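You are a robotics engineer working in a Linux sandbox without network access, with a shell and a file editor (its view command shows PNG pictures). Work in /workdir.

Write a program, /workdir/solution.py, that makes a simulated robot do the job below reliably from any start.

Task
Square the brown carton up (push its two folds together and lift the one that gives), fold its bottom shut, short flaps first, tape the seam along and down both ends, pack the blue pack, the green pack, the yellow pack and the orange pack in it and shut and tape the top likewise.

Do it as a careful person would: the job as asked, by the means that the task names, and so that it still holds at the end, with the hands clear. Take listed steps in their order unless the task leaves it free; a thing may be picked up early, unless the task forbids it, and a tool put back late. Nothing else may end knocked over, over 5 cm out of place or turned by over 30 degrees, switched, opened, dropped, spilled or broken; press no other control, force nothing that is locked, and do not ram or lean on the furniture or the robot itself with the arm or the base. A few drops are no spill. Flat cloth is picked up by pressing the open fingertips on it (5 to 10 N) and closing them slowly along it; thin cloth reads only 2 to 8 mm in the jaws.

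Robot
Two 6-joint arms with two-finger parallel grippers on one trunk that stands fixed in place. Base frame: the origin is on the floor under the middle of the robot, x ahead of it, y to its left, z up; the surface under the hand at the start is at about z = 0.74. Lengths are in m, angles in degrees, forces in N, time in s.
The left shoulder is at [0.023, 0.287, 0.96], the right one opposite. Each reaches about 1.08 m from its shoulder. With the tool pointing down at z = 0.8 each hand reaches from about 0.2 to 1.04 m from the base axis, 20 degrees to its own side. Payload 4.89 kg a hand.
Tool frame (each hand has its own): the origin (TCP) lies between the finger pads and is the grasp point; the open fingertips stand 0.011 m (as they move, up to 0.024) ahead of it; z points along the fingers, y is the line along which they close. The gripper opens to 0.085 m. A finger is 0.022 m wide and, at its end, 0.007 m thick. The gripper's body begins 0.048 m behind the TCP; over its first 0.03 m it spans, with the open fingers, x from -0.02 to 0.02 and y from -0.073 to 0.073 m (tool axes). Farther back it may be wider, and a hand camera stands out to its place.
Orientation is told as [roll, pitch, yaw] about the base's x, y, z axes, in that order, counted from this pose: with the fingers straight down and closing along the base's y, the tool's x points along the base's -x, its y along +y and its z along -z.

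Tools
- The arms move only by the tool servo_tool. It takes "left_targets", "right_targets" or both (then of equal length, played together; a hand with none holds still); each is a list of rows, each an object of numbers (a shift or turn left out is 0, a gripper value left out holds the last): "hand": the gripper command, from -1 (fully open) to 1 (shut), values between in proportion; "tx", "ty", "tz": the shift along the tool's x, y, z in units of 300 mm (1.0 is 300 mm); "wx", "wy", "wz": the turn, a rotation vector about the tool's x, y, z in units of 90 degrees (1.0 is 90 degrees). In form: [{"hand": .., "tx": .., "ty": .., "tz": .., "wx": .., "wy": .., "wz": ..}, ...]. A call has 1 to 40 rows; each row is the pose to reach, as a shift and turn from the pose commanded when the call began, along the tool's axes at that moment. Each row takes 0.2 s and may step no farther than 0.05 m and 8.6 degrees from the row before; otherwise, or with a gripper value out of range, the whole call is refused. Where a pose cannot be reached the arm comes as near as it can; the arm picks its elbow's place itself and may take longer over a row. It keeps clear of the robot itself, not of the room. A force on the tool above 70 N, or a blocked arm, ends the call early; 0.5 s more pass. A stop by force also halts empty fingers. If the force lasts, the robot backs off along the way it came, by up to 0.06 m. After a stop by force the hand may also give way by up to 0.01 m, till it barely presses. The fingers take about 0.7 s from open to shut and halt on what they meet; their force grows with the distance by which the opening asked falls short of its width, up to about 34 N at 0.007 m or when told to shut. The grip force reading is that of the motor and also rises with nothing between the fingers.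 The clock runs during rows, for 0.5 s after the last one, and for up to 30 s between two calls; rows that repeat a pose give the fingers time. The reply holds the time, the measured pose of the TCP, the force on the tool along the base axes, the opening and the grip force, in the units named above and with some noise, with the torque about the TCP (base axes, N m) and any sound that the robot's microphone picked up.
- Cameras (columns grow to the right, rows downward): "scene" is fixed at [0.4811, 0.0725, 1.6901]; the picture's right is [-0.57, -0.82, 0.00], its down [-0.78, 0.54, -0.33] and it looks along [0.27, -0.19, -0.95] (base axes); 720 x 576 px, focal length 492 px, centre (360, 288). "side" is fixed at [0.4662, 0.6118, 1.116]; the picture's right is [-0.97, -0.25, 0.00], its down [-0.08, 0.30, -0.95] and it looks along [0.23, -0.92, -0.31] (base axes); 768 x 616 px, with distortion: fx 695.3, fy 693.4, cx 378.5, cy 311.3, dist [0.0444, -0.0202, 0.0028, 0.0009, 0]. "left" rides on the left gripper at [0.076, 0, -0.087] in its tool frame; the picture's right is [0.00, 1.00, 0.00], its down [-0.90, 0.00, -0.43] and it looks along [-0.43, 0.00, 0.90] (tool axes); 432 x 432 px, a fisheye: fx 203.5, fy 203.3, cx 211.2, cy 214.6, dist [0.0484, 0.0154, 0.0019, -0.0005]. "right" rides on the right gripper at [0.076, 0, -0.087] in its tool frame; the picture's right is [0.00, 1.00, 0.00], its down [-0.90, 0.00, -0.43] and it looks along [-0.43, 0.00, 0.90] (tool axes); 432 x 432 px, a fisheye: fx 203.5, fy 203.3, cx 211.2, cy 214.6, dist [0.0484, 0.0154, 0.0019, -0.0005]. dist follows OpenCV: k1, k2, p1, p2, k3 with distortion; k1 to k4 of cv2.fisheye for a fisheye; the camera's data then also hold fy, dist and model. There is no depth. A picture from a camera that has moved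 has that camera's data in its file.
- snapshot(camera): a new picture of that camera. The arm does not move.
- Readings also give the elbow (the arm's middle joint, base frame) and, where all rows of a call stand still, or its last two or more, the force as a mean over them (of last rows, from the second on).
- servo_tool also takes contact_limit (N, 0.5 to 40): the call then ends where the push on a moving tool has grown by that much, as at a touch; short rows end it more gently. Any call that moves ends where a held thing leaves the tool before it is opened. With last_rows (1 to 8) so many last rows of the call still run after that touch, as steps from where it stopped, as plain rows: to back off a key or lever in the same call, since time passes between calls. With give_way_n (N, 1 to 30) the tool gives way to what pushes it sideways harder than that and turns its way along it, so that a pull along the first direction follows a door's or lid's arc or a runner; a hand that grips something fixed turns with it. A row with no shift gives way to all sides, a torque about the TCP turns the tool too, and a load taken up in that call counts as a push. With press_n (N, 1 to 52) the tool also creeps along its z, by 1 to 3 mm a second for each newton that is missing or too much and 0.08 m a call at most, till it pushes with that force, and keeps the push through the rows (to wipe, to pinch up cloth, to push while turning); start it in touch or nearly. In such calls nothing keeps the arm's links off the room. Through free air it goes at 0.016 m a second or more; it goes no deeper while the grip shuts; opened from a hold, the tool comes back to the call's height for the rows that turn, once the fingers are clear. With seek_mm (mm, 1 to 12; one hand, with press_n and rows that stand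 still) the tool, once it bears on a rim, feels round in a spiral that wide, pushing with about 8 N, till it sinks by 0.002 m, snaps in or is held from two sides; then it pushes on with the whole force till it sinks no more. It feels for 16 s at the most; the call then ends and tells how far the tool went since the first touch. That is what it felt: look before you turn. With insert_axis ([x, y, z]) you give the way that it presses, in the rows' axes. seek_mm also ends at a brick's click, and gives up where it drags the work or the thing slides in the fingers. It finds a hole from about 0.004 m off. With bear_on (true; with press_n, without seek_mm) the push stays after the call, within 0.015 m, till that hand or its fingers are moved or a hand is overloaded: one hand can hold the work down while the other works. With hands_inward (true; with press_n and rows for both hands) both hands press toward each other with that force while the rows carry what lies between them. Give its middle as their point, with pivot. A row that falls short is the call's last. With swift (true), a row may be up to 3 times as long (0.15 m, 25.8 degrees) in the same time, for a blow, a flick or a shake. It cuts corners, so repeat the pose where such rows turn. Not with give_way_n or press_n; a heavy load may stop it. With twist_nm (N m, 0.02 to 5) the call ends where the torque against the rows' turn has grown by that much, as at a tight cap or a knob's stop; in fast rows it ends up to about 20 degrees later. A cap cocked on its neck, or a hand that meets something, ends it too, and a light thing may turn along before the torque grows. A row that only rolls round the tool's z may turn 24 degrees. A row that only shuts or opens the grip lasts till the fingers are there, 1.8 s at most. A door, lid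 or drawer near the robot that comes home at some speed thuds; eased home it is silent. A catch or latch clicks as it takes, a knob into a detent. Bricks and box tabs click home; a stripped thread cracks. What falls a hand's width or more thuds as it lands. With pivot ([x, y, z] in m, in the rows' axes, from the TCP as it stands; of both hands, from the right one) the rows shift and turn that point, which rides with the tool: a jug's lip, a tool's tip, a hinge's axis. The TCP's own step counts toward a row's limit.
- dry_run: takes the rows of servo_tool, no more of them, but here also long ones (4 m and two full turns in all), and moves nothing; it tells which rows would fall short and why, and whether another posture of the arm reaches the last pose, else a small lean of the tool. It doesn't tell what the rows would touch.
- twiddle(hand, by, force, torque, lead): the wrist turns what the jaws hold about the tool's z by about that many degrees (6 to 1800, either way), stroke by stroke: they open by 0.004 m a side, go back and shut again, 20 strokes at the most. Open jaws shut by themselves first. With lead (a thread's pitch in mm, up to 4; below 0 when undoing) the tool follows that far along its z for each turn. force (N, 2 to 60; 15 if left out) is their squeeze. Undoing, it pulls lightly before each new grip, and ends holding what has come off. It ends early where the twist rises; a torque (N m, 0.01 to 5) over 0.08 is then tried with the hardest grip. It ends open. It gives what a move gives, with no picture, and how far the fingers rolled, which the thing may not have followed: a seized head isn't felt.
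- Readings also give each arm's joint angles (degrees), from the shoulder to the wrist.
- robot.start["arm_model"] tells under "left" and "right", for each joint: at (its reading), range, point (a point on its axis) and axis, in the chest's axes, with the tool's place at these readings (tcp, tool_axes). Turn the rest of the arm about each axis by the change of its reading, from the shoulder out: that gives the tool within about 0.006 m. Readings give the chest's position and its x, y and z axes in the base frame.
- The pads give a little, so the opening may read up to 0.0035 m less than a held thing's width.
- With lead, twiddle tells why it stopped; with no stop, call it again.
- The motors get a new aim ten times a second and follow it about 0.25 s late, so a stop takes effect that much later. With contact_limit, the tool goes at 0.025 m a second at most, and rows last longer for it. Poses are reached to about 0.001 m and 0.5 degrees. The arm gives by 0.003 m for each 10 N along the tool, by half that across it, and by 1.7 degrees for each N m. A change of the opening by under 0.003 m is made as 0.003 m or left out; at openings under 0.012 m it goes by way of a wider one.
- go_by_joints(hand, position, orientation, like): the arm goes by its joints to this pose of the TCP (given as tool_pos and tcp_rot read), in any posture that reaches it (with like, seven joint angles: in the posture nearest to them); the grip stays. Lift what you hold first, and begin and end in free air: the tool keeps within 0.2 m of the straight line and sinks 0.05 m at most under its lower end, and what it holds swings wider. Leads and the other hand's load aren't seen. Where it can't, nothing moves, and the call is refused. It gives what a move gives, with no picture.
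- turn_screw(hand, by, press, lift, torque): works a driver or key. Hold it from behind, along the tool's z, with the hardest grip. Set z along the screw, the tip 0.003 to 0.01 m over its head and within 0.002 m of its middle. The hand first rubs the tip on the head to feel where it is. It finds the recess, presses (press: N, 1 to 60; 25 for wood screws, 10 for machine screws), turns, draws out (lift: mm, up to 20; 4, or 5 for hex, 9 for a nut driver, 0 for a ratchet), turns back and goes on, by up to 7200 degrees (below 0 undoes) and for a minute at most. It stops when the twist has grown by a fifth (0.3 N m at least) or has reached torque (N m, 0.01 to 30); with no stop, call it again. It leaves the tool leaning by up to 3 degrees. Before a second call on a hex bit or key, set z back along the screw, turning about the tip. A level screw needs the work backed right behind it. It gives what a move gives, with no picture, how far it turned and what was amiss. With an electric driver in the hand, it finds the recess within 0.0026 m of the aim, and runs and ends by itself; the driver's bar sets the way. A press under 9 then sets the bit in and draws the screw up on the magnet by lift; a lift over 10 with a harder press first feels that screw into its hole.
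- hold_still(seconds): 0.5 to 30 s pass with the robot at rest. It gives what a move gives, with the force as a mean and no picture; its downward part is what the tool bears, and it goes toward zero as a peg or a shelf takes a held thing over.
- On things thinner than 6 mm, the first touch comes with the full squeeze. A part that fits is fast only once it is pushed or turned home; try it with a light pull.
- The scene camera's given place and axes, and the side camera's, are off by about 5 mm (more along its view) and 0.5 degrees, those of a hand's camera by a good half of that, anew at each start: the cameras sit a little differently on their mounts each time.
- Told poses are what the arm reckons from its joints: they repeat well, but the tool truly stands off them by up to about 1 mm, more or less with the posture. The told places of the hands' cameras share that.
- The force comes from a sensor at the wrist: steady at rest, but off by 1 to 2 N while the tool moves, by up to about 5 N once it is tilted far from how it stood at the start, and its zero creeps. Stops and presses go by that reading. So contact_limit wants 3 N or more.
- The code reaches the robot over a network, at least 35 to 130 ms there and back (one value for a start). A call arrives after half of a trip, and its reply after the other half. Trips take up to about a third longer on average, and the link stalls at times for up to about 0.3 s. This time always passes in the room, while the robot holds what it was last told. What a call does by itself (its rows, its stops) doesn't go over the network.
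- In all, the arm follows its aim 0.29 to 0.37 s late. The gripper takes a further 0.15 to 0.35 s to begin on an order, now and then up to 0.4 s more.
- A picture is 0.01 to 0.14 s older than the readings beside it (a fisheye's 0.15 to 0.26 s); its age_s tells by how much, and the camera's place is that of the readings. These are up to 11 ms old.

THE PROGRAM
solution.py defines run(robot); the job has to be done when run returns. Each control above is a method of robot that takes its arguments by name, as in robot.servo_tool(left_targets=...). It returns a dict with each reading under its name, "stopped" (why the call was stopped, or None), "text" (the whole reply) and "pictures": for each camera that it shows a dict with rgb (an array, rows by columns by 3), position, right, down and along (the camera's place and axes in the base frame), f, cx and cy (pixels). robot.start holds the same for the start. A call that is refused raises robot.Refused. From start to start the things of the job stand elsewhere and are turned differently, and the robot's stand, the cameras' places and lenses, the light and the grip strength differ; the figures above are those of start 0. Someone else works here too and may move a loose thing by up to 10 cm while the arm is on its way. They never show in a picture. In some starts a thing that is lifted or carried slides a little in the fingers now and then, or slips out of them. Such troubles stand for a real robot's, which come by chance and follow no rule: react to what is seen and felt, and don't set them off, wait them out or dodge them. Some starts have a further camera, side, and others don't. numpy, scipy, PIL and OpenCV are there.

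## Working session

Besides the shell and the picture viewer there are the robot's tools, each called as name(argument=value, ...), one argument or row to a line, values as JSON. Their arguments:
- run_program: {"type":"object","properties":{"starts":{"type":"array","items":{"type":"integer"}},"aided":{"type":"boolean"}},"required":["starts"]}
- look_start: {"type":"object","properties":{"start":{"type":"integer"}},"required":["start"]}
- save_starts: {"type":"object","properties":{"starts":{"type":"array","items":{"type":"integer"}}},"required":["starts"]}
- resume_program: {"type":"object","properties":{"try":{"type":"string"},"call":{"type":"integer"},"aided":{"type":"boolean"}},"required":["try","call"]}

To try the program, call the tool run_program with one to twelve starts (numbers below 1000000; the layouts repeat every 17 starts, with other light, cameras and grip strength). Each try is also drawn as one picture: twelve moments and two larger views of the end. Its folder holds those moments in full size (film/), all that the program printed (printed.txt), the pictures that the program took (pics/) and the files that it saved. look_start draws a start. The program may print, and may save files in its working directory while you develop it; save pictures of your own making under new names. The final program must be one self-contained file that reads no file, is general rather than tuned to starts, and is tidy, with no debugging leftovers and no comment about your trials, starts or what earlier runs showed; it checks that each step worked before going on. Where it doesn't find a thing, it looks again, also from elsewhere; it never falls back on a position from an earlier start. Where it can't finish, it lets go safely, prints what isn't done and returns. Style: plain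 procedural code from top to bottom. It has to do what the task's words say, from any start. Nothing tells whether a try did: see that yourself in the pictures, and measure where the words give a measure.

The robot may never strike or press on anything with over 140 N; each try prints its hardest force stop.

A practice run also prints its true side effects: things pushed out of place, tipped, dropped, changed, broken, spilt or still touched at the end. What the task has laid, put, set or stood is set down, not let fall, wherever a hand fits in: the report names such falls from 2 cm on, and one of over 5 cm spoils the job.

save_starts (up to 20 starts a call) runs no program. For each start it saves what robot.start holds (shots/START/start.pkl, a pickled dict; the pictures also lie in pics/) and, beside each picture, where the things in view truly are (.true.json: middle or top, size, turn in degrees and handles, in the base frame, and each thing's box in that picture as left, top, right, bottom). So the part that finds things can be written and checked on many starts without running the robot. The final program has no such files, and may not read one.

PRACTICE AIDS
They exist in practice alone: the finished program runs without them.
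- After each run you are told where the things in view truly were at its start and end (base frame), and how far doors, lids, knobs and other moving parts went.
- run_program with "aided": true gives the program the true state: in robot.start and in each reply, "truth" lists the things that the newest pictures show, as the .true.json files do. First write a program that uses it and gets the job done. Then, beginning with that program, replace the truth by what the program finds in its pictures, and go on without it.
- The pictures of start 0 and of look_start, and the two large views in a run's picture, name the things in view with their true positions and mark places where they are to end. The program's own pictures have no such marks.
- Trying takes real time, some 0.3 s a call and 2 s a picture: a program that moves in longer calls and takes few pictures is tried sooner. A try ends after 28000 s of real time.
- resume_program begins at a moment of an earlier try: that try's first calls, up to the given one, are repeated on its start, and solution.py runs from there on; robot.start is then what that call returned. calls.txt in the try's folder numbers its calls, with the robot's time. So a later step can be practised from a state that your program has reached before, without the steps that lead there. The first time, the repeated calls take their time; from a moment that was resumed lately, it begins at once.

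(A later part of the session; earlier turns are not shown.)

run_program(
  starts=[131,132,133,134,135,136,137,138,139,140,141,142],
)

```text
start 131: the program ran to its end; ended at 878 s after 432 calls; force stops 0; side effects: none; picture: runs/071_start131/film.png
truly, at the start (base frame, m): blue pack middle [0.645, -0.05, 0.757], turned 126.0 degrees; brown carton inside top [0.699, -0.243, 0.818], turned -88.0 degrees; green pack middle [0.749, -0.062, 0.755], turned 92.0 degrees; yellow pack middle [0.87, -0.078, 0.753], turned -127.0 degrees; orange pack middle [0.8, 0.068, 0.754], turned -160.0 degrees; brown carton back bottom flap middle [0.66, -0.394, 0.751], turned to 0.0 degrees (shut 90.0, open 0.0); brown carton right bottom flap middle [0.664, -0.424, 0.744], turned to -0.0 degrees (shut 90.0, open 0.0); brown carton back wall middle [0.746, -0.391, 0.751], turned to 178.0 degrees (shut 90.0, open 0.0); brown carton right wall middle [0.747, -0.422, 0.744], turned to 2.0 degrees (shut 90.0, open 0.0); brown carton front bottom flap middle [0.654, -0.245, 0.742], turned to 0.0 degrees (shut 90.0, open 0.0); brown carton left bottom flap middle [0.657, -0.214, 0.748], turned to 0.0 degrees (shut 90.0, open 0.0); brown carton back top flap middle [0.832, -0.389, 0.751], turned to 0.0 degrees (shut 90.0, open 0.0); brown carton right top flap middle [0.829, -0.419, 0.744], turned to -0.0 degrees (shut 90.0, open 0.0); brown carton left wall middle [0.74, -0.212, 0.748], turned to 2.0 degrees (shut 90.0, open 0.0); red tape gun middle [0.77, -0.635, 0.769], turned -7.0 degrees; brown carton front top flap middle [0.827, -0.239, 0.742], turned to 0.0 degrees (shut 90.0, open 0.0)
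truly, at the end (base frame, m): brown carton middle [0.754, -0.215, 0.79], turned -47.0 degrees; blue pack middle [0.651, -0.225, 0.764], turned -50.0 degrees; brown carton inside top [0.697, -0.267, 0.748], turned -47.0 degrees; green pack middle [0.73, -0.302, 0.762], turned 130.0 degrees; yellow pack middle [0.733, -0.304, 0.79], turned 130.0 degrees; orange pack middle [0.652, -0.225, 0.795], turned -51.0 degrees; brown carton back top flap middle [0.667, -0.292, 0.838], turned to 90.1 degrees (shut 90.0, open 0.0); brown carton back wall middle [0.639, -0.317, 0.79], turned to 89.3 degrees (shut 90.0, open 0.0)
truly, parts that move: brown carton back bottom flap turns from 90 (shut) to 0 (open) degrees: 0 at the start, 0 to 90.4 on the way, 90 at the end; brown carton right bottom flap turns from 90 (shut) to 0 (open) degrees: -0 at the start, -0 to 95.4 on the way, 89.7 at the end; brown carton back wall turns from 90 (shut) to 0 (open) degrees: 178 at the start, 45 to 178 on the way, 89.3 at the end; brown carton right wall turns from 90 (shut) to 0 (open) degrees: 2 at the start, 2 to 135.1 on the way, 90.7 at the end; brown carton front bottom flap turns from 90 (shut) to 0 (open) degrees: 0 at the start, 0 to 90.3 on the way, 90 at the end; brown carton left bottom flap turns from 90 (shut) to 0 (open) degrees: 0 at the start, 0 to 94.8 on the way, 89.7 at the end; brown carton back top flap turns from 90 (shut) to 0 (open) degrees: 0 at the start, -0.5 to 90.3 on the way, 90.1 at the end; brown carton right top flap turns from 90 (shut) to 0 (open) degrees: -0 at the start, -0 to 92.5 on the way, 89.9 at the end
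The carton is packed, shut and taped.

start 132: the program ran to its end; ended at 922 s after 439 calls; force stops 0; side effects: none; picture: runs/071_start132/film.png
truly, at the start (base frame, m): brown carton middle [0.726, -0.105, 0.742], turned -90.0 degrees; blue pack middle [0.626, 0.149, 0.757], turned -49.0 degrees; brown carton inside top [0.684, -0.105, 0.818], turned -90.0 degrees; green pack middle [0.889, 0.072, 0.755], turned -158.0 degrees; yellow pack middle [0.805, 0.134, 0.753], turned 123.0 degrees; orange pack middle [0.726, 0.104, 0.754], turned 85.0 degrees; brown carton back bottom flap middle [0.64, -0.255, 0.751], turned to 0.0 degrees (shut 90.0, open 0.0); brown carton right bottom flap middle [0.644, -0.285, 0.744], turned to -0.0 degrees (shut 90.0, open 0.0); brown carton left bottom flap middle [0.644, -0.075, 0.748], turned to 0.0 degrees (shut 90.0, open 0.0); brown carton back wall middle [0.726, -0.255, 0.751], turned to 178.0 degrees (shut 90.0, open 0.0); brown carton right wall middle [0.726, -0.285, 0.744], turned to 2.0 degrees (shut 90.0, open 0.0); brown carton front bottom flap middle [0.64, -0.105, 0.742], turned to 0.0 degrees (shut 90.0, open 0.0); brown carton left wall middle [0.726, -0.075, 0.748], turned to 2.0 degrees (shut 90.0, open 0.0); brown carton back top flap middle [0.812, -0.255, 0.751], turned to 0.0 degrees (shut 90.0, open 0.0); brown carton right top flap middle [0.808, -0.285, 0.744], turned to -0.0 degrees (shut 90.0, open 0.0); red tape gun middle [0.76, -0.486, 0.769], turned 10.0 degrees
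truly, at the end (base frame, m): brown carton middle [0.765, -0.067, 0.79], turned -46.0 degrees; blue pack middle [0.682, -0.091, 0.764], turned 133.0 degrees; brown carton inside top [0.709, -0.12, 0.748], turned -46.0 degrees; green pack middle [0.745, -0.158, 0.762], turned 133.0 degrees; yellow pack middle [0.74, -0.154, 0.79], turned 133.0 degrees; orange pack middle [0.681, -0.091, 0.795], turned -46.0 degrees
truly, parts that move: brown carton back bottom flap turns from 90 (shut) to 0 (open) degrees: 0 at the start, 0 to 90.5 on the way, 90 at the end; brown carton right bottom flap turns from 90 (shut) to 0 (open) degrees: -0 at the start, -0 to 94 on the way, 89.7 at the end; brown carton left bottom flap turns from 90 (shut) to 0 (open) degrees: 0 at the start, 0 to 93.3 on the way, 89.7 at the end; brown carton back wall turns from 90 (shut) to 0 (open) degrees: 178 at the start, 45 to 178 on the way, 91.6 at the end; brown carton right wall turns from 90 (shut) to 0 (open) degrees: 2 at the start, 2 to 135.1 on the way, 88.4 at the end; brown carton front bottom flap turns from 90 (shut) to 0 (open) degrees: 0 at the start, 0 to 90.3 on the way, 90 at the end; brown carton left wall turns from 90 (shut) to 0 (open) degrees: 2 at the start, 2 to 135.1 on the way, 88.4 at the end; brown carton back top flap turns from 90 (shut) to 0 (open) degrees: 0 at the start, -1.2 to 90.3 on the way, 90 at the end
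The carton is packed, shut and taped.

start 133: the program ran to its end; ended at 892 s after 430 calls; force stops 0; side effects: none; picture: runs/071_start133/film.png
truly, at the start (base frame, m): brown carton middle [0.733, -0.145, 0.742], turned -71.0 degrees; blue pack middle [0.748, 0.202, 0.757], turned -4.0 degrees; brown carton inside top [0.693, -0.158, 0.818], turned -71.0 degrees; green pack middle [0.728, 0.121, 0.755], turned -163.0 degrees; yellow pack middle [0.925, 0.141, 0.753], turned 13.0 degrees; orange pack middle [0.645, 0.196, 0.754], turned -100.0 degrees; brown carton back bottom flap middle [0.7, -0.315, 0.751], turned to 0.0 degrees (shut 90.0, open 0.0); brown carton right bottom flap middle [0.714, -0.342, 0.744], turned to -0.0 degrees (shut 90.0, open 0.0); brown carton back wall middle [0.782, -0.287, 0.751], turned to 178.0 degrees (shut 90.0, open 0.0); brown carton right wall middle [0.792, -0.315, 0.744], turned to 2.0 degrees (shut 90.0, open 0.0); brown carton front bottom flap middle [0.652, -0.173, 0.742], turned to 0.0 degrees (shut 90.0, open 0.0); red tape gun middle [0.82, -0.512, 0.769], turned 9.0 degrees; brown carton back top flap middle [0.863, -0.259, 0.751], turned to 0.0 degrees (shut 90.0, open 0.0); brown carton left bottom flap middle [0.646, -0.143, 0.748], turned to 0.0 degrees (shut 90.0, open 0.0); brown carton left wall middle [0.724, -0.116, 0.748], turned to 2.0 degrees (shut 90.0, open 0.0); brown carton front top flap middle [0.815, -0.117, 0.742], turned to 0.0 degrees (shut 90.0, open 0.0)
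truly, at the end (base frame, m): brown carton middle [0.768, -0.046, 0.79], turned -46.0 degrees; blue pack middle [0.679, -0.064, 0.764], turned 131.0 degrees; brown carton inside top [0.712, -0.099, 0.748], turned -46.0 degrees; green pack middle [0.745, -0.139, 0.762], turned 132.0 degrees; yellow pack middle [0.746, -0.141, 0.79], turned -49.0 degrees; orange pack middle [0.68, -0.065, 0.795], turned 131.0 degrees
truly, parts that move: brown carton back bottom flap turns from 90 (shut) to 0 (open) degrees: 0 at the start, 0 to 90.5 on the way, 90 at the end; brown carton right bottom flap turns from 90 (shut) to 0 (open) degrees: -0 at the start, -0 to 93.9 on the way, 89.7 at the end; brown carton back wall turns from 90 (shut) to 0 (open) degrees: 178 at the start, 45 to 178 on the way, 90.8 at the end; brown carton right wall turns from 90 (shut) to 0 (open) degrees: 2 at the start, 2 to 135.1 on the way, 89.2 at the end; brown carton front bottom flap turns from 90 (shut) to 0 (open) degrees: 0 at the start, 0 to 90.3 on the way, 90 at the end; brown carton back top flap turns from 90 (shut) to 0 (open) degrees: 0 at the start, -0.4 to 90.3 on the way, 90.1 at the end; brown carton left bottom flap turns from 90 (shut) to 0 (open) degrees: 0 at the start, 0 to 94.2 on the way, 89.7 at the end; brown carton left wall turns from 90 (shut) to 0 (open) degrees: 2 at the start, 2 to 135.1 on the way, 89.2 at the end
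The carton is packed, shut and taped.

start 134: the program ran to its end; ended at 941 s after 448 calls; force stops 0; side effects: none; picture: runs/071_start134/film.png
truly, at the start (base frame, m): brown carton middle [0.818, -0.166, 0.742], turned -67.0 degrees; blue pack middle [0.779, 0.026, 0.757], turned 110.0 degrees; brown carton inside top [0.78, -0.182, 0.818], turned -67.0 degrees; green pack middle [0.67, 0.143, 0.755], turned -121.0 degrees; yellow pack middle [0.682, -0.021, 0.753], turned -111.0 degrees; orange pack middle [0.838, 0.146, 0.754], turned 162.0 degrees; brown carton left bottom flap middle [0.731, -0.169, 0.748], turned to 0.0 degrees (shut 90.0, open 0.0); brown carton front bottom flap middle [0.739, -0.199, 0.742], turned to 0.0 degrees (shut 90.0, open 0.0); brown carton back bottom flap middle [0.796, -0.337, 0.751], turned to 0.0 degrees (shut 90.0, open 0.0); brown carton left wall middle [0.807, -0.138, 0.748], turned to 2.0 degrees (shut 90.0, open 0.0); brown carton back wall middle [0.876, -0.304, 0.751], turned to 178.0 degrees (shut 90.0, open 0.0)
truly, at the end (base frame, m): brown carton middle [0.762, -0.19, 0.79], turned -47.0 degrees; blue pack middle [0.662, -0.201, 0.764], turned 132.0 degrees; brown carton inside top [0.706, -0.242, 0.748], turned -47.0 degrees; green pack middle [0.743, -0.278, 0.762], turned 132.0 degrees; yellow pack middle [0.738, -0.276, 0.79], turned -48.0 degrees; orange pack middle [0.665, -0.203, 0.795], turned -48.0 degrees; brown carton back top flap middle [0.679, -0.27, 0.838], turned to 90.1 degrees (shut 90.0, open 0.0); brown carton back wall middle [0.651, -0.296, 0.79], turned to 90.8 degrees (shut 90.0, open 0.0)
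truly, parts that move: brown carton left bottom flap turns from 90 (shut) to 0 (open) degrees: 0 at the start, 0 to 94 on the way, 89.7 at the end; brown carton front bottom flap turns from 90 (shut) to 0 (open) degrees: 0 at the start, -1.5 to 90.3 on the way, 90 at the end; brown carton back bottom flap turns from 90 (shut) to 0 (open) degrees: 0 at the start, -1.2 to 90.4 on the way, 90 at the end; brown carton left wall turns from 90 (shut) to 0 (open) degrees: 2 at the start, 2 to 135.1 on the way, 89.2 at the end; brown carton back wall turns from 90 (shut) to 0 (open) degrees: 178 at the start, 45 to 178 on the way, 90.8 at the end; brown carton back top flap turns from 90 (shut) to 0 (open) degrees: 0 at the start, -1.6 to 90.3 on the way, 90.1 at the end; brown carton front top flap turns from 90 (shut) to 0 (open) degrees: 0 at the start, -0.1 to 90.3 on the way, 90.3 at the end; brown carton left top flap turns from 90 (shut) to 0 (open) degrees: 0 at the start, 0 to 90 on the way, 89.9 at the end
The carton is packed, shut and taped.

start 135: the program ran to its end; ended at 1012 s after 475 calls; force stops 0; side effects: none; picture: runs/071_start135/film.png
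truly, at the start (base frame, m): brown carton middle [0.785, -0.122, 0.742], turned -69.0 degrees; blue pack middle [0.665, 0.065, 0.757], turned -115.0 degrees; brown carton inside top [0.745, -0.137, 0.818], turned -69.0 degrees; green pack middle [0.795, 0.107, 0.755], turned -18.0 degrees; yellow pack middle [0.938, 0.098, 0.753], turned 48.0 degrees; orange pack middle [0.743, 0.206, 0.754], turned 43.0 degrees; brown carton back bottom flap middle [0.758, -0.293, 0.751], turned to 0.0 degrees (shut 90.0, open 0.0); brown carton front bottom flap middle [0.704, -0.153, 0.742], turned to 0.0 degrees (shut 90.0, open 0.0); brown carton right bottom flap middle [0.772, -0.32, 0.744], turned to -0.0 degrees (shut 90.0, open 0.0); brown carton left bottom flap middle [0.697, -0.124, 0.748], turned to 0.0 degrees (shut 90.0, open 0.0); brown carton back wall middle [0.838, -0.262, 0.751], turned to 178.0 degrees (shut 90.0, open 0.0); brown carton right wall middle [0.849, -0.29, 0.744], turned to 2.0 degrees (shut 90.0, open 0.0); brown carton left wall middle [0.774, -0.094, 0.748], turned to 2.0 degrees (shut 90.0, open 0.0); brown carton back top flap middle [0.919, -0.231, 0.751], turned to 0.0 degrees (shut 90.0, open 0.0); brown carton right top flap middle [0.926, -0.26, 0.744], turned to -0.0 degrees (shut 90.0, open 0.0); brown carton front top flap middle [0.865, -0.091, 0.742], turned to 0.0 degrees (shut 90.0, open 0.0)
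truly, at the end (base frame, m): brown carton middle [0.766, -0.114, 0.79], turned -46.0 degrees; blue pack middle [0.674, -0.135, 0.764], turned 134.0 degrees; brown carton inside top [0.711, -0.167, 0.748], turned -46.0 degrees; green pack middle [0.745, -0.206, 0.762], turned -45.0 degrees; yellow pack middle [0.747, -0.208, 0.79], turned 135.0 degrees; orange pack middle [0.672, -0.133, 0.795], turned 135.0 degrees
truly, parts that move: brown carton back bottom flap turns from 90 (shut) to 0 (open) degrees: 0 at the start, 0 to 90.4 on the way, 90 at the end; brown carton front bottom flap turns from 90 (shut) to 0 (open) degrees: 0 at the start, 0 to 90.3 on the way, 90 at the end; brown carton right bottom flap turns from 90 (shut) to 0 (open) degrees: -0 at the start, -0 to 94.9 on the way, 89.7 at the end; brown carton left bottom flap turns from 90 (shut) to 0 (open) degrees: 0 at the start, 0 to 93.5 on the way, 89.7 at the end; brown carton back wall turns from 90 (shut) to 0 (open) degrees: 178 at the start, 45 to 178 on the way, 92.5 at the end; brown carton right wall turns from 90 (shut) to 0 (open) degrees: 2 at the start, 2 to 135.1 on the way, 87.5 at the end; brown carton left wall turns from 90 (shut) to 0 (open) degrees: 2 at the start, 2 to 135.1 on the way, 87.5 at the end; brown carton back top flap turns from 90 (shut) to 0 (open) degrees: 0 at the start, -0.9 to 90.3 on the way, 90.1 at the end
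Trying to square the carton up: the carton has not bent past square.
The carton is packed, shut and taped.

start 136: the program ran to its end; ended at 966 s after 461 calls; force stops 0; side effects: none; picture: runs/071_start136/film.png
truly, at the start (base frame, m): blue pack middle [0.623, 0.027, 0.757], turned -38.0 degrees; brown carton inside top [0.741, -0.217, 0.818], turned -101.0 degrees; green pack middle [0.771, -0.018, 0.755], turned 150.0 degrees; yellow pack middle [0.85, 0.106, 0.753], turned -177.0 degrees; orange pack middle [0.859, 0.014, 0.754], turned 99.0 degrees; brown carton back bottom flap middle [0.67, -0.356, 0.751], turned to 0.0 degrees (shut 90.0, open 0.0); brown carton right bottom flap middle [0.668, -0.386, 0.744], turned to -0.0 degrees (shut 90.0, open 0.0); brown carton front bottom flap middle [0.698, -0.208, 0.742], turned to 0.0 degrees (shut 90.0, open 0.0); brown carton left bottom flap middle [0.707, -0.179, 0.748], turned to 0.0 degrees (shut 90.0, open 0.0); brown carton back wall middle [0.755, -0.372, 0.751], turned to 178.0 degrees (shut 90.0, open 0.0); brown carton right wall middle [0.749, -0.401, 0.744], turned to 2.0 degrees (shut 90.0, open 0.0); brown carton left wall middle [0.788, -0.195, 0.748], turned to 2.0 degrees (shut 90.0, open 0.0); brown carton back top flap middle [0.839, -0.388, 0.751], turned to 0.0 degrees (shut 90.0, open 0.0); brown carton right top flap middle [0.83, -0.417, 0.744], turned to -0.0 degrees (shut 90.0, open 0.0); brown carton front top flap middle [0.867, -0.24, 0.742], turned to 0.0 degrees (shut 90.0, open 0.0); brown carton left top flap middle [0.869, -0.21, 0.748], turned to 0.0 degrees (shut 90.0, open 0.0)
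truly, at the end (base frame, m): brown carton middle [0.765, -0.153, 0.79], turned -46.0 degrees; blue pack middle [0.685, -0.18, 0.764], turned 132.0 degrees; brown carton inside top [0.71, -0.207, 0.748], turned -46.0 degrees; green pack middle [0.749, -0.25, 0.762], turned -48.0 degrees; yellow pack middle [0.749, -0.248, 0.79], turned 132.0 degrees; orange pack middle [0.684, -0.176, 0.795], turned 131.0 degrees
truly, parts that move: brown carton back bottom flap turns from 90 (shut) to 0 (open) degrees: 0 at the start, 0 to 90.4 on the way, 90 at the end; brown carton right bottom flap turns from 90 (shut) to 0 (open) degrees: -0 at the start, -0 to 93.8 on the way, 89.7 at the end; brown carton front bottom flap turns from 90 (shut) to 0 (open) degrees: 0 at the start, -0.6 to 90.3 on the way, 90 at the end; brown carton left bottom flap turns from 90 (shut) to 0 (open) degrees: 0 at the start, 0 to 93.5 on the way, 89.7 at the end; brown carton back wall turns from 90 (shut) to 0 (open) degrees: 178 at the start, 45 to 178 on the way, 92.4 at the end; brown carton right wall turns from 90 (shut) to 0 (open) degrees: 2 at the start, 2 to 135.1 on the way, 87.6 at the end; brown carton left wall turns from 90 (shut) to 0 (open) degrees: 2 at the start, 2 to 135.1 on the way, 87.6 at the end; brown carton back top flap turns from 90 (shut) to 0 (open) degrees: 0 at the start, -0.1 to 90.3 on the way, 90.1 at the end
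Picking the tape gun up: the tape gun has slipped out of the fingers.
The carton is packed, shut and taped.

start 137: the program ran to its end; ended at 766 s after 371 calls; force stops 0; side effects: none; picture: runs/071_start137/film.png
truly, at the start (base frame, m): blue pack middle [0.76, 0.042, 0.757], turned -166.0 degrees; brown carton inside top [0.729, -0.16, 0.818], turned -72.0 degrees; green pack middle [0.863, 0.034, 0.755], turned 162.0 degrees; yellow pack middle [0.898, 0.149, 0.753], turned 161.0 degrees; orange pack middle [0.761, 0.16, 0.754], turned 49.0 degrees; brown carton back bottom flap middle [0.735, -0.316, 0.751], turned to 0.0 degrees (shut 90.0, open 0.0); brown carton front bottom flap middle [0.687, -0.174, 0.742], turned to 0.0 degrees (shut 90.0, open 0.0); brown carton right bottom flap middle [0.748, -0.343, 0.744], turned to -0.0 degrees (shut 90.0, open 0.0); brown carton left bottom flap middle [0.681, -0.144, 0.748], turned to 0.0 degrees (shut 90.0, open 0.0); brown carton back wall middle [0.816, -0.289, 0.751], turned to 178.0 degrees (shut 90.0, open 0.0); brown carton right wall middle [0.826, -0.318, 0.744], turned to 2.0 degrees (shut 90.0, open 0.0); brown carton left wall middle [0.76, -0.118, 0.748], turned to 2.0 degrees (shut 90.0, open 0.0); brown carton back top flap middle [0.898, -0.262, 0.751], turned to 0.0 degrees (shut 90.0, open 0.0); brown carton right top flap middle [0.904, -0.291, 0.744], turned to -0.0 degrees (shut 90.0, open 0.0); brown carton front top flap middle [0.851, -0.119, 0.742], turned to 0.0 degrees (shut 90.0, open 0.0); brown carton left top flap middle [0.838, -0.092, 0.748], turned to 0.0 degrees (shut 90.0, open 0.0)
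truly, at the end (base frame, m): brown carton middle [0.659, -0.185, 0.864], turned -61.0 degrees; blue pack middle [0.76, 0.042, 0.757], turned -166.0 degrees; brown carton inside top [0.727, -0.149, 0.906], turned -61.0 degrees; green pack middle [0.863, 0.034, 0.755], turned 162.0 degrees; yellow pack middle [0.898, 0.149, 0.753], turned 161.0 degrees; orange pack middle [0.761, 0.16, 0.754], turned 49.0 degrees
truly, parts that move: brown carton back bottom flap turns from 90 (shut) to 0 (open) degrees: 0 at the start, -1.5 to 90.4 on the way, 51.7 at the end; brown carton front bottom flap turns from 90 (shut) to 0 (open) degrees: 0 at the start, -1.5 to 90.3 on the way, 51.6 at the end; brown carton right bottom flap turns from 90 (shut) to 0 (open) degrees: -0 at the start, -0 to 93.8 on the way, 87.1 at the end; brown carton left bottom flap turns from 90 (shut) to 0 (open) degrees: 0 at the start, 0 to 93.5 on the way, 87.1 at the end; brown carton back wall turns from 90 (shut) to 0 (open) degrees: 178 at the start, 45 to 178 on the way, 90.1 at the end; brown carton right wall turns from 90 (shut) to 0 (open) degrees: 2 at the start, 2 to 135.1 on the way, 89.9 at the end; brown carton left wall turns from 90 (shut) to 0 (open) degrees: 2 at the start, 2 to 135.1 on the way, 89.9 at the end; brown carton back top flap turns from 90 (shut) to 0 (open) degrees: 0 at the start, -1 to 3.1 on the way, 1.2 at the end
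Trying to shut and tape its bottom: the tape gun has slipped out of the fingers.
Trying to shut and tape its bottom: a pose is out of reach.
Trying to shut and tape its bottom: a pose is out of reach.
Trying to shut and tape its bottom: a pose is out of reach.
Trying to shut and tape its bottom: a pose is out of reach.
Trying to shut and tape its bottom: a pose is out of reach.
Trying to put the tape gun back: a pose is out of reach.
Trying to put the tape gun back: a pose is out of reach.
Trying to put the tape gun back: a pose is out of reach.
Trying to put the tape gun back: a pose is out of reach.
Trying to put the tape gun back: a pose is out of reach.
Trying to put the tape gun back: a pose is out of reach.
Not done: shut and tape its bottom; lay it on its side; stand it upright; set it ready for packing; pack the blue pack; pack the green pack; pack the yellow pack; pack the orange pack; shut and tape its top; put the tape gun back.

start 138: the program ran to its end; ended at 885 s after 433 calls; force stops 0; side effects: none; picture: runs/071_start138/film.png
truly, at the start (base frame, m): brown carton middle [0.828, -0.089, 0.742], turned -109.0 degrees; blue pack middle [0.656, 0.085, 0.757], turned -68.0 degrees; brown carton inside top [0.789, -0.075, 0.818], turned -109.0 degrees; green pack middle [0.884, 0.115, 0.755], turned -31.0 degrees; yellow pack middle [0.748, 0.169, 0.753], turned 111.0 degrees; orange pack middle [0.655, 0.175, 0.754], turned 11.0 degrees; brown carton back bottom flap middle [0.697, -0.201, 0.751], turned to 0.0 degrees (shut 90.0, open 0.0); brown carton right bottom flap middle [0.691, -0.231, 0.744], turned to -0.0 degrees (shut 90.0, open 0.0); brown carton back wall middle [0.778, -0.23, 0.751], turned to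 178.0 degrees (shut 90.0, open 0.0); brown carton front bottom flap middle [0.747, -0.06, 0.742], turned to 0.0 degrees (shut 90.0, open 0.0); brown carton left bottom flap middle [0.761, -0.033, 0.748], turned to 0.0 degrees (shut 90.0, open 0.0)
truly, at the end (base frame, m): brown carton middle [0.764, -0.084, 0.79], turned -46.0 degrees; blue pack middle [0.678, -0.1, 0.764], turned 135.0 degrees; brown carton inside top [0.709, -0.138, 0.748], turned -46.0 degrees; green pack middle [0.752, -0.176, 0.762], turned -45.0 degrees; yellow pack middle [0.753, -0.177, 0.79], turned 135.0 degrees; orange pack middle [0.681, -0.105, 0.795], turned -45.0 degrees
truly, parts that move: brown carton back bottom flap turns from 90 (shut) to 0 (open) degrees: 0 at the start, 0 to 90.5 on the way, 90 at the end; brown carton right bottom flap turns from 90 (shut) to 0 (open) degrees: -0 at the start, -0 to 94.4 on the way, 89.7 at the end; brown carton back wall turns from 90 (shut) to 0 (open) degrees: 178 at the start, 45 to 178 on the way, 91.6 at the end; brown carton front bottom flap turns from 90 (shut) to 0 (open) degrees: 0 at the start, 0 to 90.3 on the way, 90 at the end; brown carton left bottom flap turns from 90 (shut) to 0 (open) degrees: 0 at the start, 0 to 94 on the way, 89.7 at the end; brown carton back top flap turns from 90 (shut) to 0 (open) degrees: 0 at the start, -0.5 to 90.3 on the way, 90.1 at the end; brown carton front top flap turns from 90 (shut) to 0 (open) degrees: 0 at the start, 0 to 90.4 on the way, 90.2 at the end; brown carton left wall turns from 90 (shut) to 0 (open) degrees: 2 at the start, 2 to 135.1 on the way, 88.4 at the end
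The carton is packed, shut and taped.

start 139: the program ran to its end; ended at 918 s after 445 calls; force stops 0; side effects: none; picture: runs/071_start139/film.png
truly, at the start (base frame, m): brown carton middle [0.714, -0.076, 0.742], turned -88.0 degrees; blue pack middle [0.682, 0.174, 0.757], turned -83.0 degrees; brown carton inside top [0.672, -0.077, 0.818], turned -88.0 degrees; green pack middle [0.806, 0.1, 0.755], turned 136.0 degrees; yellow pack middle [0.885, 0.236, 0.753], turned -180.0 degrees; orange pack middle [0.774, 0.201, 0.754], turned 86.0 degrees; brown carton back bottom flap middle [0.633, -0.229, 0.751], turned to 0.0 degrees (shut 90.0, open 0.0); brown carton right bottom flap middle [0.638, -0.259, 0.744], turned to -0.0 degrees (shut 90.0, open 0.0); brown carton front bottom flap middle [0.628, -0.079, 0.742], turned to 0.0 degrees (shut 90.0, open 0.0); brown carton back wall middle [0.72, -0.226, 0.751], turned to 178.0 degrees (shut 90.0, open 0.0); brown carton left bottom flap middle [0.631, -0.049, 0.748], turned to 0.0 degrees (shut 90.0, open 0.0); brown carton left wall middle [0.713, -0.046, 0.748], turned to 2.0 degrees (shut 90.0, open 0.0); brown carton back top flap middle [0.806, -0.222, 0.751], turned to 0.0 degrees (shut 90.0, open 0.0); brown carton front top flap middle [0.801, -0.073, 0.742], turned to 0.0 degrees (shut 90.0, open 0.0); brown carton left top flap middle [0.796, -0.043, 0.748], turned to 0.0 degrees (shut 90.0, open 0.0); red tape gun middle [0.838, -0.416, 0.769], turned 31.0 degrees
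truly, at the end (base frame, m): brown carton middle [0.771, -0.045, 0.79], turned -46.0 degrees; blue pack middle [0.679, -0.06, 0.764], turned 133.0 degrees; brown carton inside top [0.716, -0.098, 0.748], turned -46.0 degrees; green pack middle [0.757, -0.134, 0.762], turned 133.0 degrees; yellow pack middle [0.758, -0.136, 0.79], turned 133.0 degrees; orange pack middle [0.678, -0.06, 0.795], turned -47.0 degrees
truly, parts that move: brown carton back bottom flap turns from 90 (shut) to 0 (open) degrees: 0 at the start, 0 to 90.4 on the way, 90 at the end; brown carton right bottom flap turns from 90 (shut) to 0 (open) degrees: -0 at the start, -0 to 93.4 on the way, 89.7 at the end; brown carton front bottom flap turns from 90 (shut) to 0 (open) degrees: 0 at the start, 0 to 90.3 on the way, 90 at the end; brown carton back wall turns from 90 (shut) to 0 (open) degrees: 178 at the start, 45 to 178 on the way, 91.1 at the end; brown carton left bottom flap turns from 90 (shut) to 0 (open) degrees: 0 at the start, 0 to 93.4 on the way, 89.7 at the end; brown carton left wall turns from 90 (shut) to 0 (open) degrees: 2 at the start, 2 to 135.1 on the way, 88.9 at the end; brown carton back top flap turns from 90 (shut) to 0 (open) degrees: 0 at the start, -1.3 to 90.3 on the way, 90 at the end; brown carton front top flap turns from 90 (shut) to 0 (open) degrees: 0 at the start, 0 to 90.3 on the way, 90.2 at the end
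Trying to pack the blue pack: the blue pack has slipped out of the fingers.
The carton is packed, shut and taped.

start 140: the program ran to its end; ended at 1128 s after 505 calls; force stops 0; side effects: none; picture: runs/071_start140/film.png
truly, at the start (base frame, m): brown carton middle [0.854, -0.108, 0.742], turned -84.0 degrees; blue pack middle [0.705, 0.086, 0.757], turned -6.0 degrees; brown carton inside top [0.812, -0.112, 0.818], turned -84.0 degrees; green pack middle [0.814, 0.116, 0.755], turned -61.0 degrees; yellow pack middle [0.924, 0.195, 0.753], turned -68.0 degrees; orange pack middle [0.722, 0.224, 0.754], turned -47.0 degrees; brown carton back bottom flap middle [0.783, -0.266, 0.751], turned to 0.0 degrees (shut 90.0, open 0.0); brown carton right bottom flap middle [0.79, -0.296, 0.744], turned to -0.0 degrees (shut 90.0, open 0.0); brown carton front bottom flap middle [0.768, -0.117, 0.742], turned to 0.0 degrees (shut 90.0, open 0.0); brown carton left bottom flap middle [0.769, -0.087, 0.748], turned to 0.0 degrees (shut 90.0, open 0.0); brown carton back wall middle [0.869, -0.257, 0.751], turned to 178.0 degrees (shut 90.0, open 0.0)
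truly, at the end (base frame, m): brown carton middle [0.823, -0.082, 0.79], turned -47.0 degrees; blue pack middle [0.733, -0.102, 0.764], turned -45.0 degrees; brown carton inside top [0.767, -0.135, 0.748], turned -47.0 degrees; green pack middle [0.804, -0.17, 0.762], turned -44.0 degrees; yellow pack middle [0.803, -0.169, 0.79], turned -45.0 degrees; orange pack middle [0.737, -0.103, 0.795], turned 135.0 degrees
truly, parts that move: brown carton back bottom flap turns from 90 (shut) to 0 (open) degrees: 0 at the start, 0 to 90.4 on the way, 90 at the end; brown carton right bottom flap turns from 90 (shut) to 0 (open) degrees: -0 at the start, -0 to 94.2 on the way, 89.7 at the end; brown carton front bottom flap turns from 90 (shut) to 0 (open) degrees: 0 at the start, 0 to 90.3 on the way, 90 at the end; brown carton left bottom flap turns from 90 (shut) to 0 (open) degrees: 0 at the start, 0 to 93.3 on the way, 89.7 at the end; brown carton back wall turns from 90 (shut) to 0 (open) degrees: 178 at the start, 45 to 178 on the way, 91.8 at the end; brown carton back top flap turns from 90 (shut) to 0 (open) degrees: 0 at the start, -0.9 to 90.3 on the way, 90.1 at the end; brown carton left wall turns from 90 (shut) to 0 (open) degrees: 2 at the start, 2 to 135.1 on the way, 88.2 at the end; brown carton front top flap turns from 90 (shut) to 0 (open) degrees: 0 at the start, 0 to 90.4 on the way, 90.3 at the end
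The carton is packed, shut and taped.

start 141: the program ran to its end; ended at 869 s after 426 calls; force stops 0; side effects: none; picture: runs/071_start141/film.png
truly, at the start (base frame, m): brown carton middle [0.726, -0.178, 0.742], turned -70.0 degrees; blue pack middle [0.934, 0.125, 0.757], turned -163.0 degrees; brown carton inside top [0.686, -0.192, 0.818], turned -70.0 degrees; green pack middle [0.799, 0.041, 0.755], turned -58.0 degrees; yellow pack middle [0.83, 0.149, 0.753], turned 53.0 degrees; orange pack middle [0.681, 0.13, 0.754], turned -102.0 degrees; brown carton back bottom flap middle [0.697, -0.348, 0.751], turned to 0.0 degrees (shut 90.0, open 0.0); brown carton right bottom flap middle [0.711, -0.375, 0.744], turned to -0.0 degrees (shut 90.0, open 0.0); brown carton front bottom flap middle [0.645, -0.208, 0.742], turned to 0.0 degrees (shut 90.0, open 0.0); brown carton left bottom flap middle [0.638, -0.178, 0.748], turned to 0.0 degrees (shut 90.0, open 0.0); brown carton back wall middle [0.778, -0.318, 0.751], turned to 178.0 degrees (shut 90.0, open 0.0); brown carton right wall middle [0.788, -0.347, 0.744], turned to 2.0 degrees (shut 90.0, open 0.0); brown carton left wall middle [0.715, -0.149, 0.748], turned to 2.0 degrees (shut 90.0, open 0.0); brown carton back top flap middle [0.859, -0.288, 0.751], turned to 0.0 degrees (shut 90.0, open 0.0); brown carton right top flap middle [0.865, -0.318, 0.744], turned to -0.0 degrees (shut 90.0, open 0.0); brown carton front top flap middle [0.807, -0.148, 0.742], turned to 0.0 degrees (shut 90.0, open 0.0)
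truly, at the end (base frame, m): brown carton middle [0.773, -0.065, 0.79], turned -46.0 degrees; blue pack middle [0.687, -0.084, 0.764], turned -44.0 degrees; brown carton inside top [0.718, -0.119, 0.748], turned -46.0 degrees; green pack middle [0.755, -0.151, 0.762], turned -45.0 degrees; yellow pack middle [0.756, -0.15, 0.79], turned -44.0 degrees; orange pack middle [0.687, -0.084, 0.795], turned 135.0 degrees
truly, parts that move: brown carton back bottom flap turns from 90 (shut) to 0 (open) degrees: 0 at the start, 0 to 90.5 on the way, 90 at the end; brown carton right bottom flap turns from 90 (shut) to 0 (open) degrees: -0 at the start, -0 to 93.9 on the way, 89.7 at the end; brown carton front bottom flap turns from 90 (shut) to 0 (open) degrees: 0 at the start, 0 to 90.3 on the way, 90 at the end; brown carton left bottom flap turns from 90 (shut) to 0 (open) degrees: 0 at the start, 0 to 93.8 on the way, 89.7 at the end; brown carton back wall turns from 90 (shut) to 0 (open) degrees: 178 at the start, 45 to 178 on the way, 91.7 at the end; brown carton right wall turns from 90 (shut) to 0 (open) degrees: 2 at the start, 2 to 135.1 on the way, 88.3 at the end; brown carton left wall turns from 90 (shut) to 0 (open) degrees: 2 at the start, 2 to 135.1 on the way, 88.3 at the end; brown carton back top flap turns from 90 (shut) to 0 (open) degrees: 0 at the start, -0.5 to 90.3 on the way, 90.2 at the end
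The carton is packed, shut and taped.

start 142: the program ran to its end; ended at 1010 s after 455 calls; force stops 0; side effects: none; picture: runs/071_start142/film.png
truly, at the start (base frame, m): brown carton middle [0.837, -0.238, 0.742], turned -132.0 degrees; blue pack middle [0.857, -0.03, 0.757], turned 163.0 degrees; brown carton inside top [0.806, -0.21, 0.818], turned -132.0 degrees; green pack middle [0.805, 0.066, 0.755], turned 44.0 degrees; yellow pack middle [0.918, 0.086, 0.753], turned 163.0 degrees; orange pack middle [0.661, 0.107, 0.754], turned 87.0 degrees; brown carton back bottom flap middle [0.672, -0.291, 0.751], turned to 0.0 degrees (shut 90.0, open 0.0); brown carton right bottom flap middle [0.655, -0.315, 0.744], turned to -0.0 degrees (shut 90.0, open 0.0); brown carton back wall middle [0.736, -0.349, 0.751], turned to 178.0 degrees (shut 90.0, open 0.0); brown carton back top flap middle [0.799, -0.407, 0.751], turned to 0.0 degrees (shut 90.0, open 0.0); brown carton front bottom flap middle [0.773, -0.18, 0.742], turned to 0.0 degrees (shut 90.0, open 0.0); brown carton left bottom flap middle [0.796, -0.16, 0.748], turned to 0.0 degrees (shut 90.0, open 0.0); brown carton left wall middle [0.857, -0.216, 0.748], turned to 2.0 degrees (shut 90.0, open 0.0); brown carton front top flap middle [0.901, -0.296, 0.742], turned to 0.0 degrees (shut 90.0, open 0.0); brown carton left top flap middle [0.918, -0.272, 0.748], turned to 0.0 degrees (shut 90.0, open 0.0)
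truly, at the end (base frame, m): brown carton middle [0.773, -0.084, 0.79], turned -45.0 degrees; blue pack middle [0.688, -0.104, 0.764], turned -40.0 degrees; brown carton inside top [0.718, -0.138, 0.748], turned -45.0 degrees; green pack middle [0.763, -0.17, 0.762], turned 139.0 degrees; yellow pack middle [0.763, -0.17, 0.79], turned 139.0 degrees; orange pack middle [0.686, -0.102, 0.795], turned -41.0 degrees
truly, parts that move: brown carton back bottom flap turns from 90 (shut) to 0 (open) degrees: 0 at the start, 0 to 90.5 on the way, 90 at the end; brown carton right bottom flap turns from 90 (shut) to 0 (open) degrees: -0 at the start, -0 to 94.8 on the way, 89.7 at the end; brown carton back wall turns from 90 (shut) to 0 (open) degrees: 178 at the start, 45 to 178 on the way, 91.4 at the end; brown carton back top flap turns from 90 (shut) to 0 (open) degrees: 0 at the start, -0.8 to 90.3 on the way, 90 at the end; brown carton front bottom flap turns from 90 (shut) to 0 (open) degrees: 0 at the start, 0 to 90.3 on the way, 90 at the end; brown carton left bottom flap turns from 90 (shut) to 0 (open) degrees: 0 at the start, 0 to 93.6 on the way, 89.7 at the end; brown carton left wall turns from 90 (shut) to 0 (open) degrees: 2 at the start, 2 to 135 on the way, 88.6 at the end; brown carton front top flap turns from 90 (shut) to 0 (open) degrees: 0 at the start, -2 to 90.4 on the way, 90.2 at the end
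Trying to pack the blue pack: the blue pack is not between the fingers.
The carton is packed, shut and taped.
```

```bash
cd /workdir && ls && wc -l src/*.py solution.py && cmp solution.py dev/final_071.py && ls runs/071_start137 && cat runs/071_start137/printed.txt | head -50
```

```text
__pycache__
dev
pics
runs
shots
solution.py
src
start0
   375 src/1_base.py
   156 src/2_look.py
   272 src/3_see.py
   315 src/4_carton.py
   161 src/5_tape.py
   197 src/6_packs.py
    69 src/7_run.py
  1545 solution.py
  3090 total
calls.txt
film
film.png
pics
printed.txt
solution.py
Trying to shut and tape its bottom: the tape gun has slipped out of the fingers.
Trying to shut and tape its bottom: a pose is out of reach.
Trying to shut and tape its bottom: a pose is out of reach.
Trying to shut and tape its bottom: a pose is out of reach.
Trying to shut and tape its bottom: a pose is out of reach.
Trying to shut and tape its bottom: a pose is out of reach.
Trying to put the tape gun back: a pose is out of reach.
Trying to put the tape gun back: a pose is out of reach.
Trying to put the tape gun back: a pose is out of reach.
Trying to put the tape gun back: a pose is out of reach.
Trying to put the tape gun back: a pose is out of reach.
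Trying to put the tape gun back: a pose is out of reach.
Not done: shut and tape its bottom; lay it on its side; stand it upright; set it ready for packing; pack the blue pack; pack the green pack; pack the yellow pack; pack the orange pack; shut and tape its top; put the tape gun back.
```

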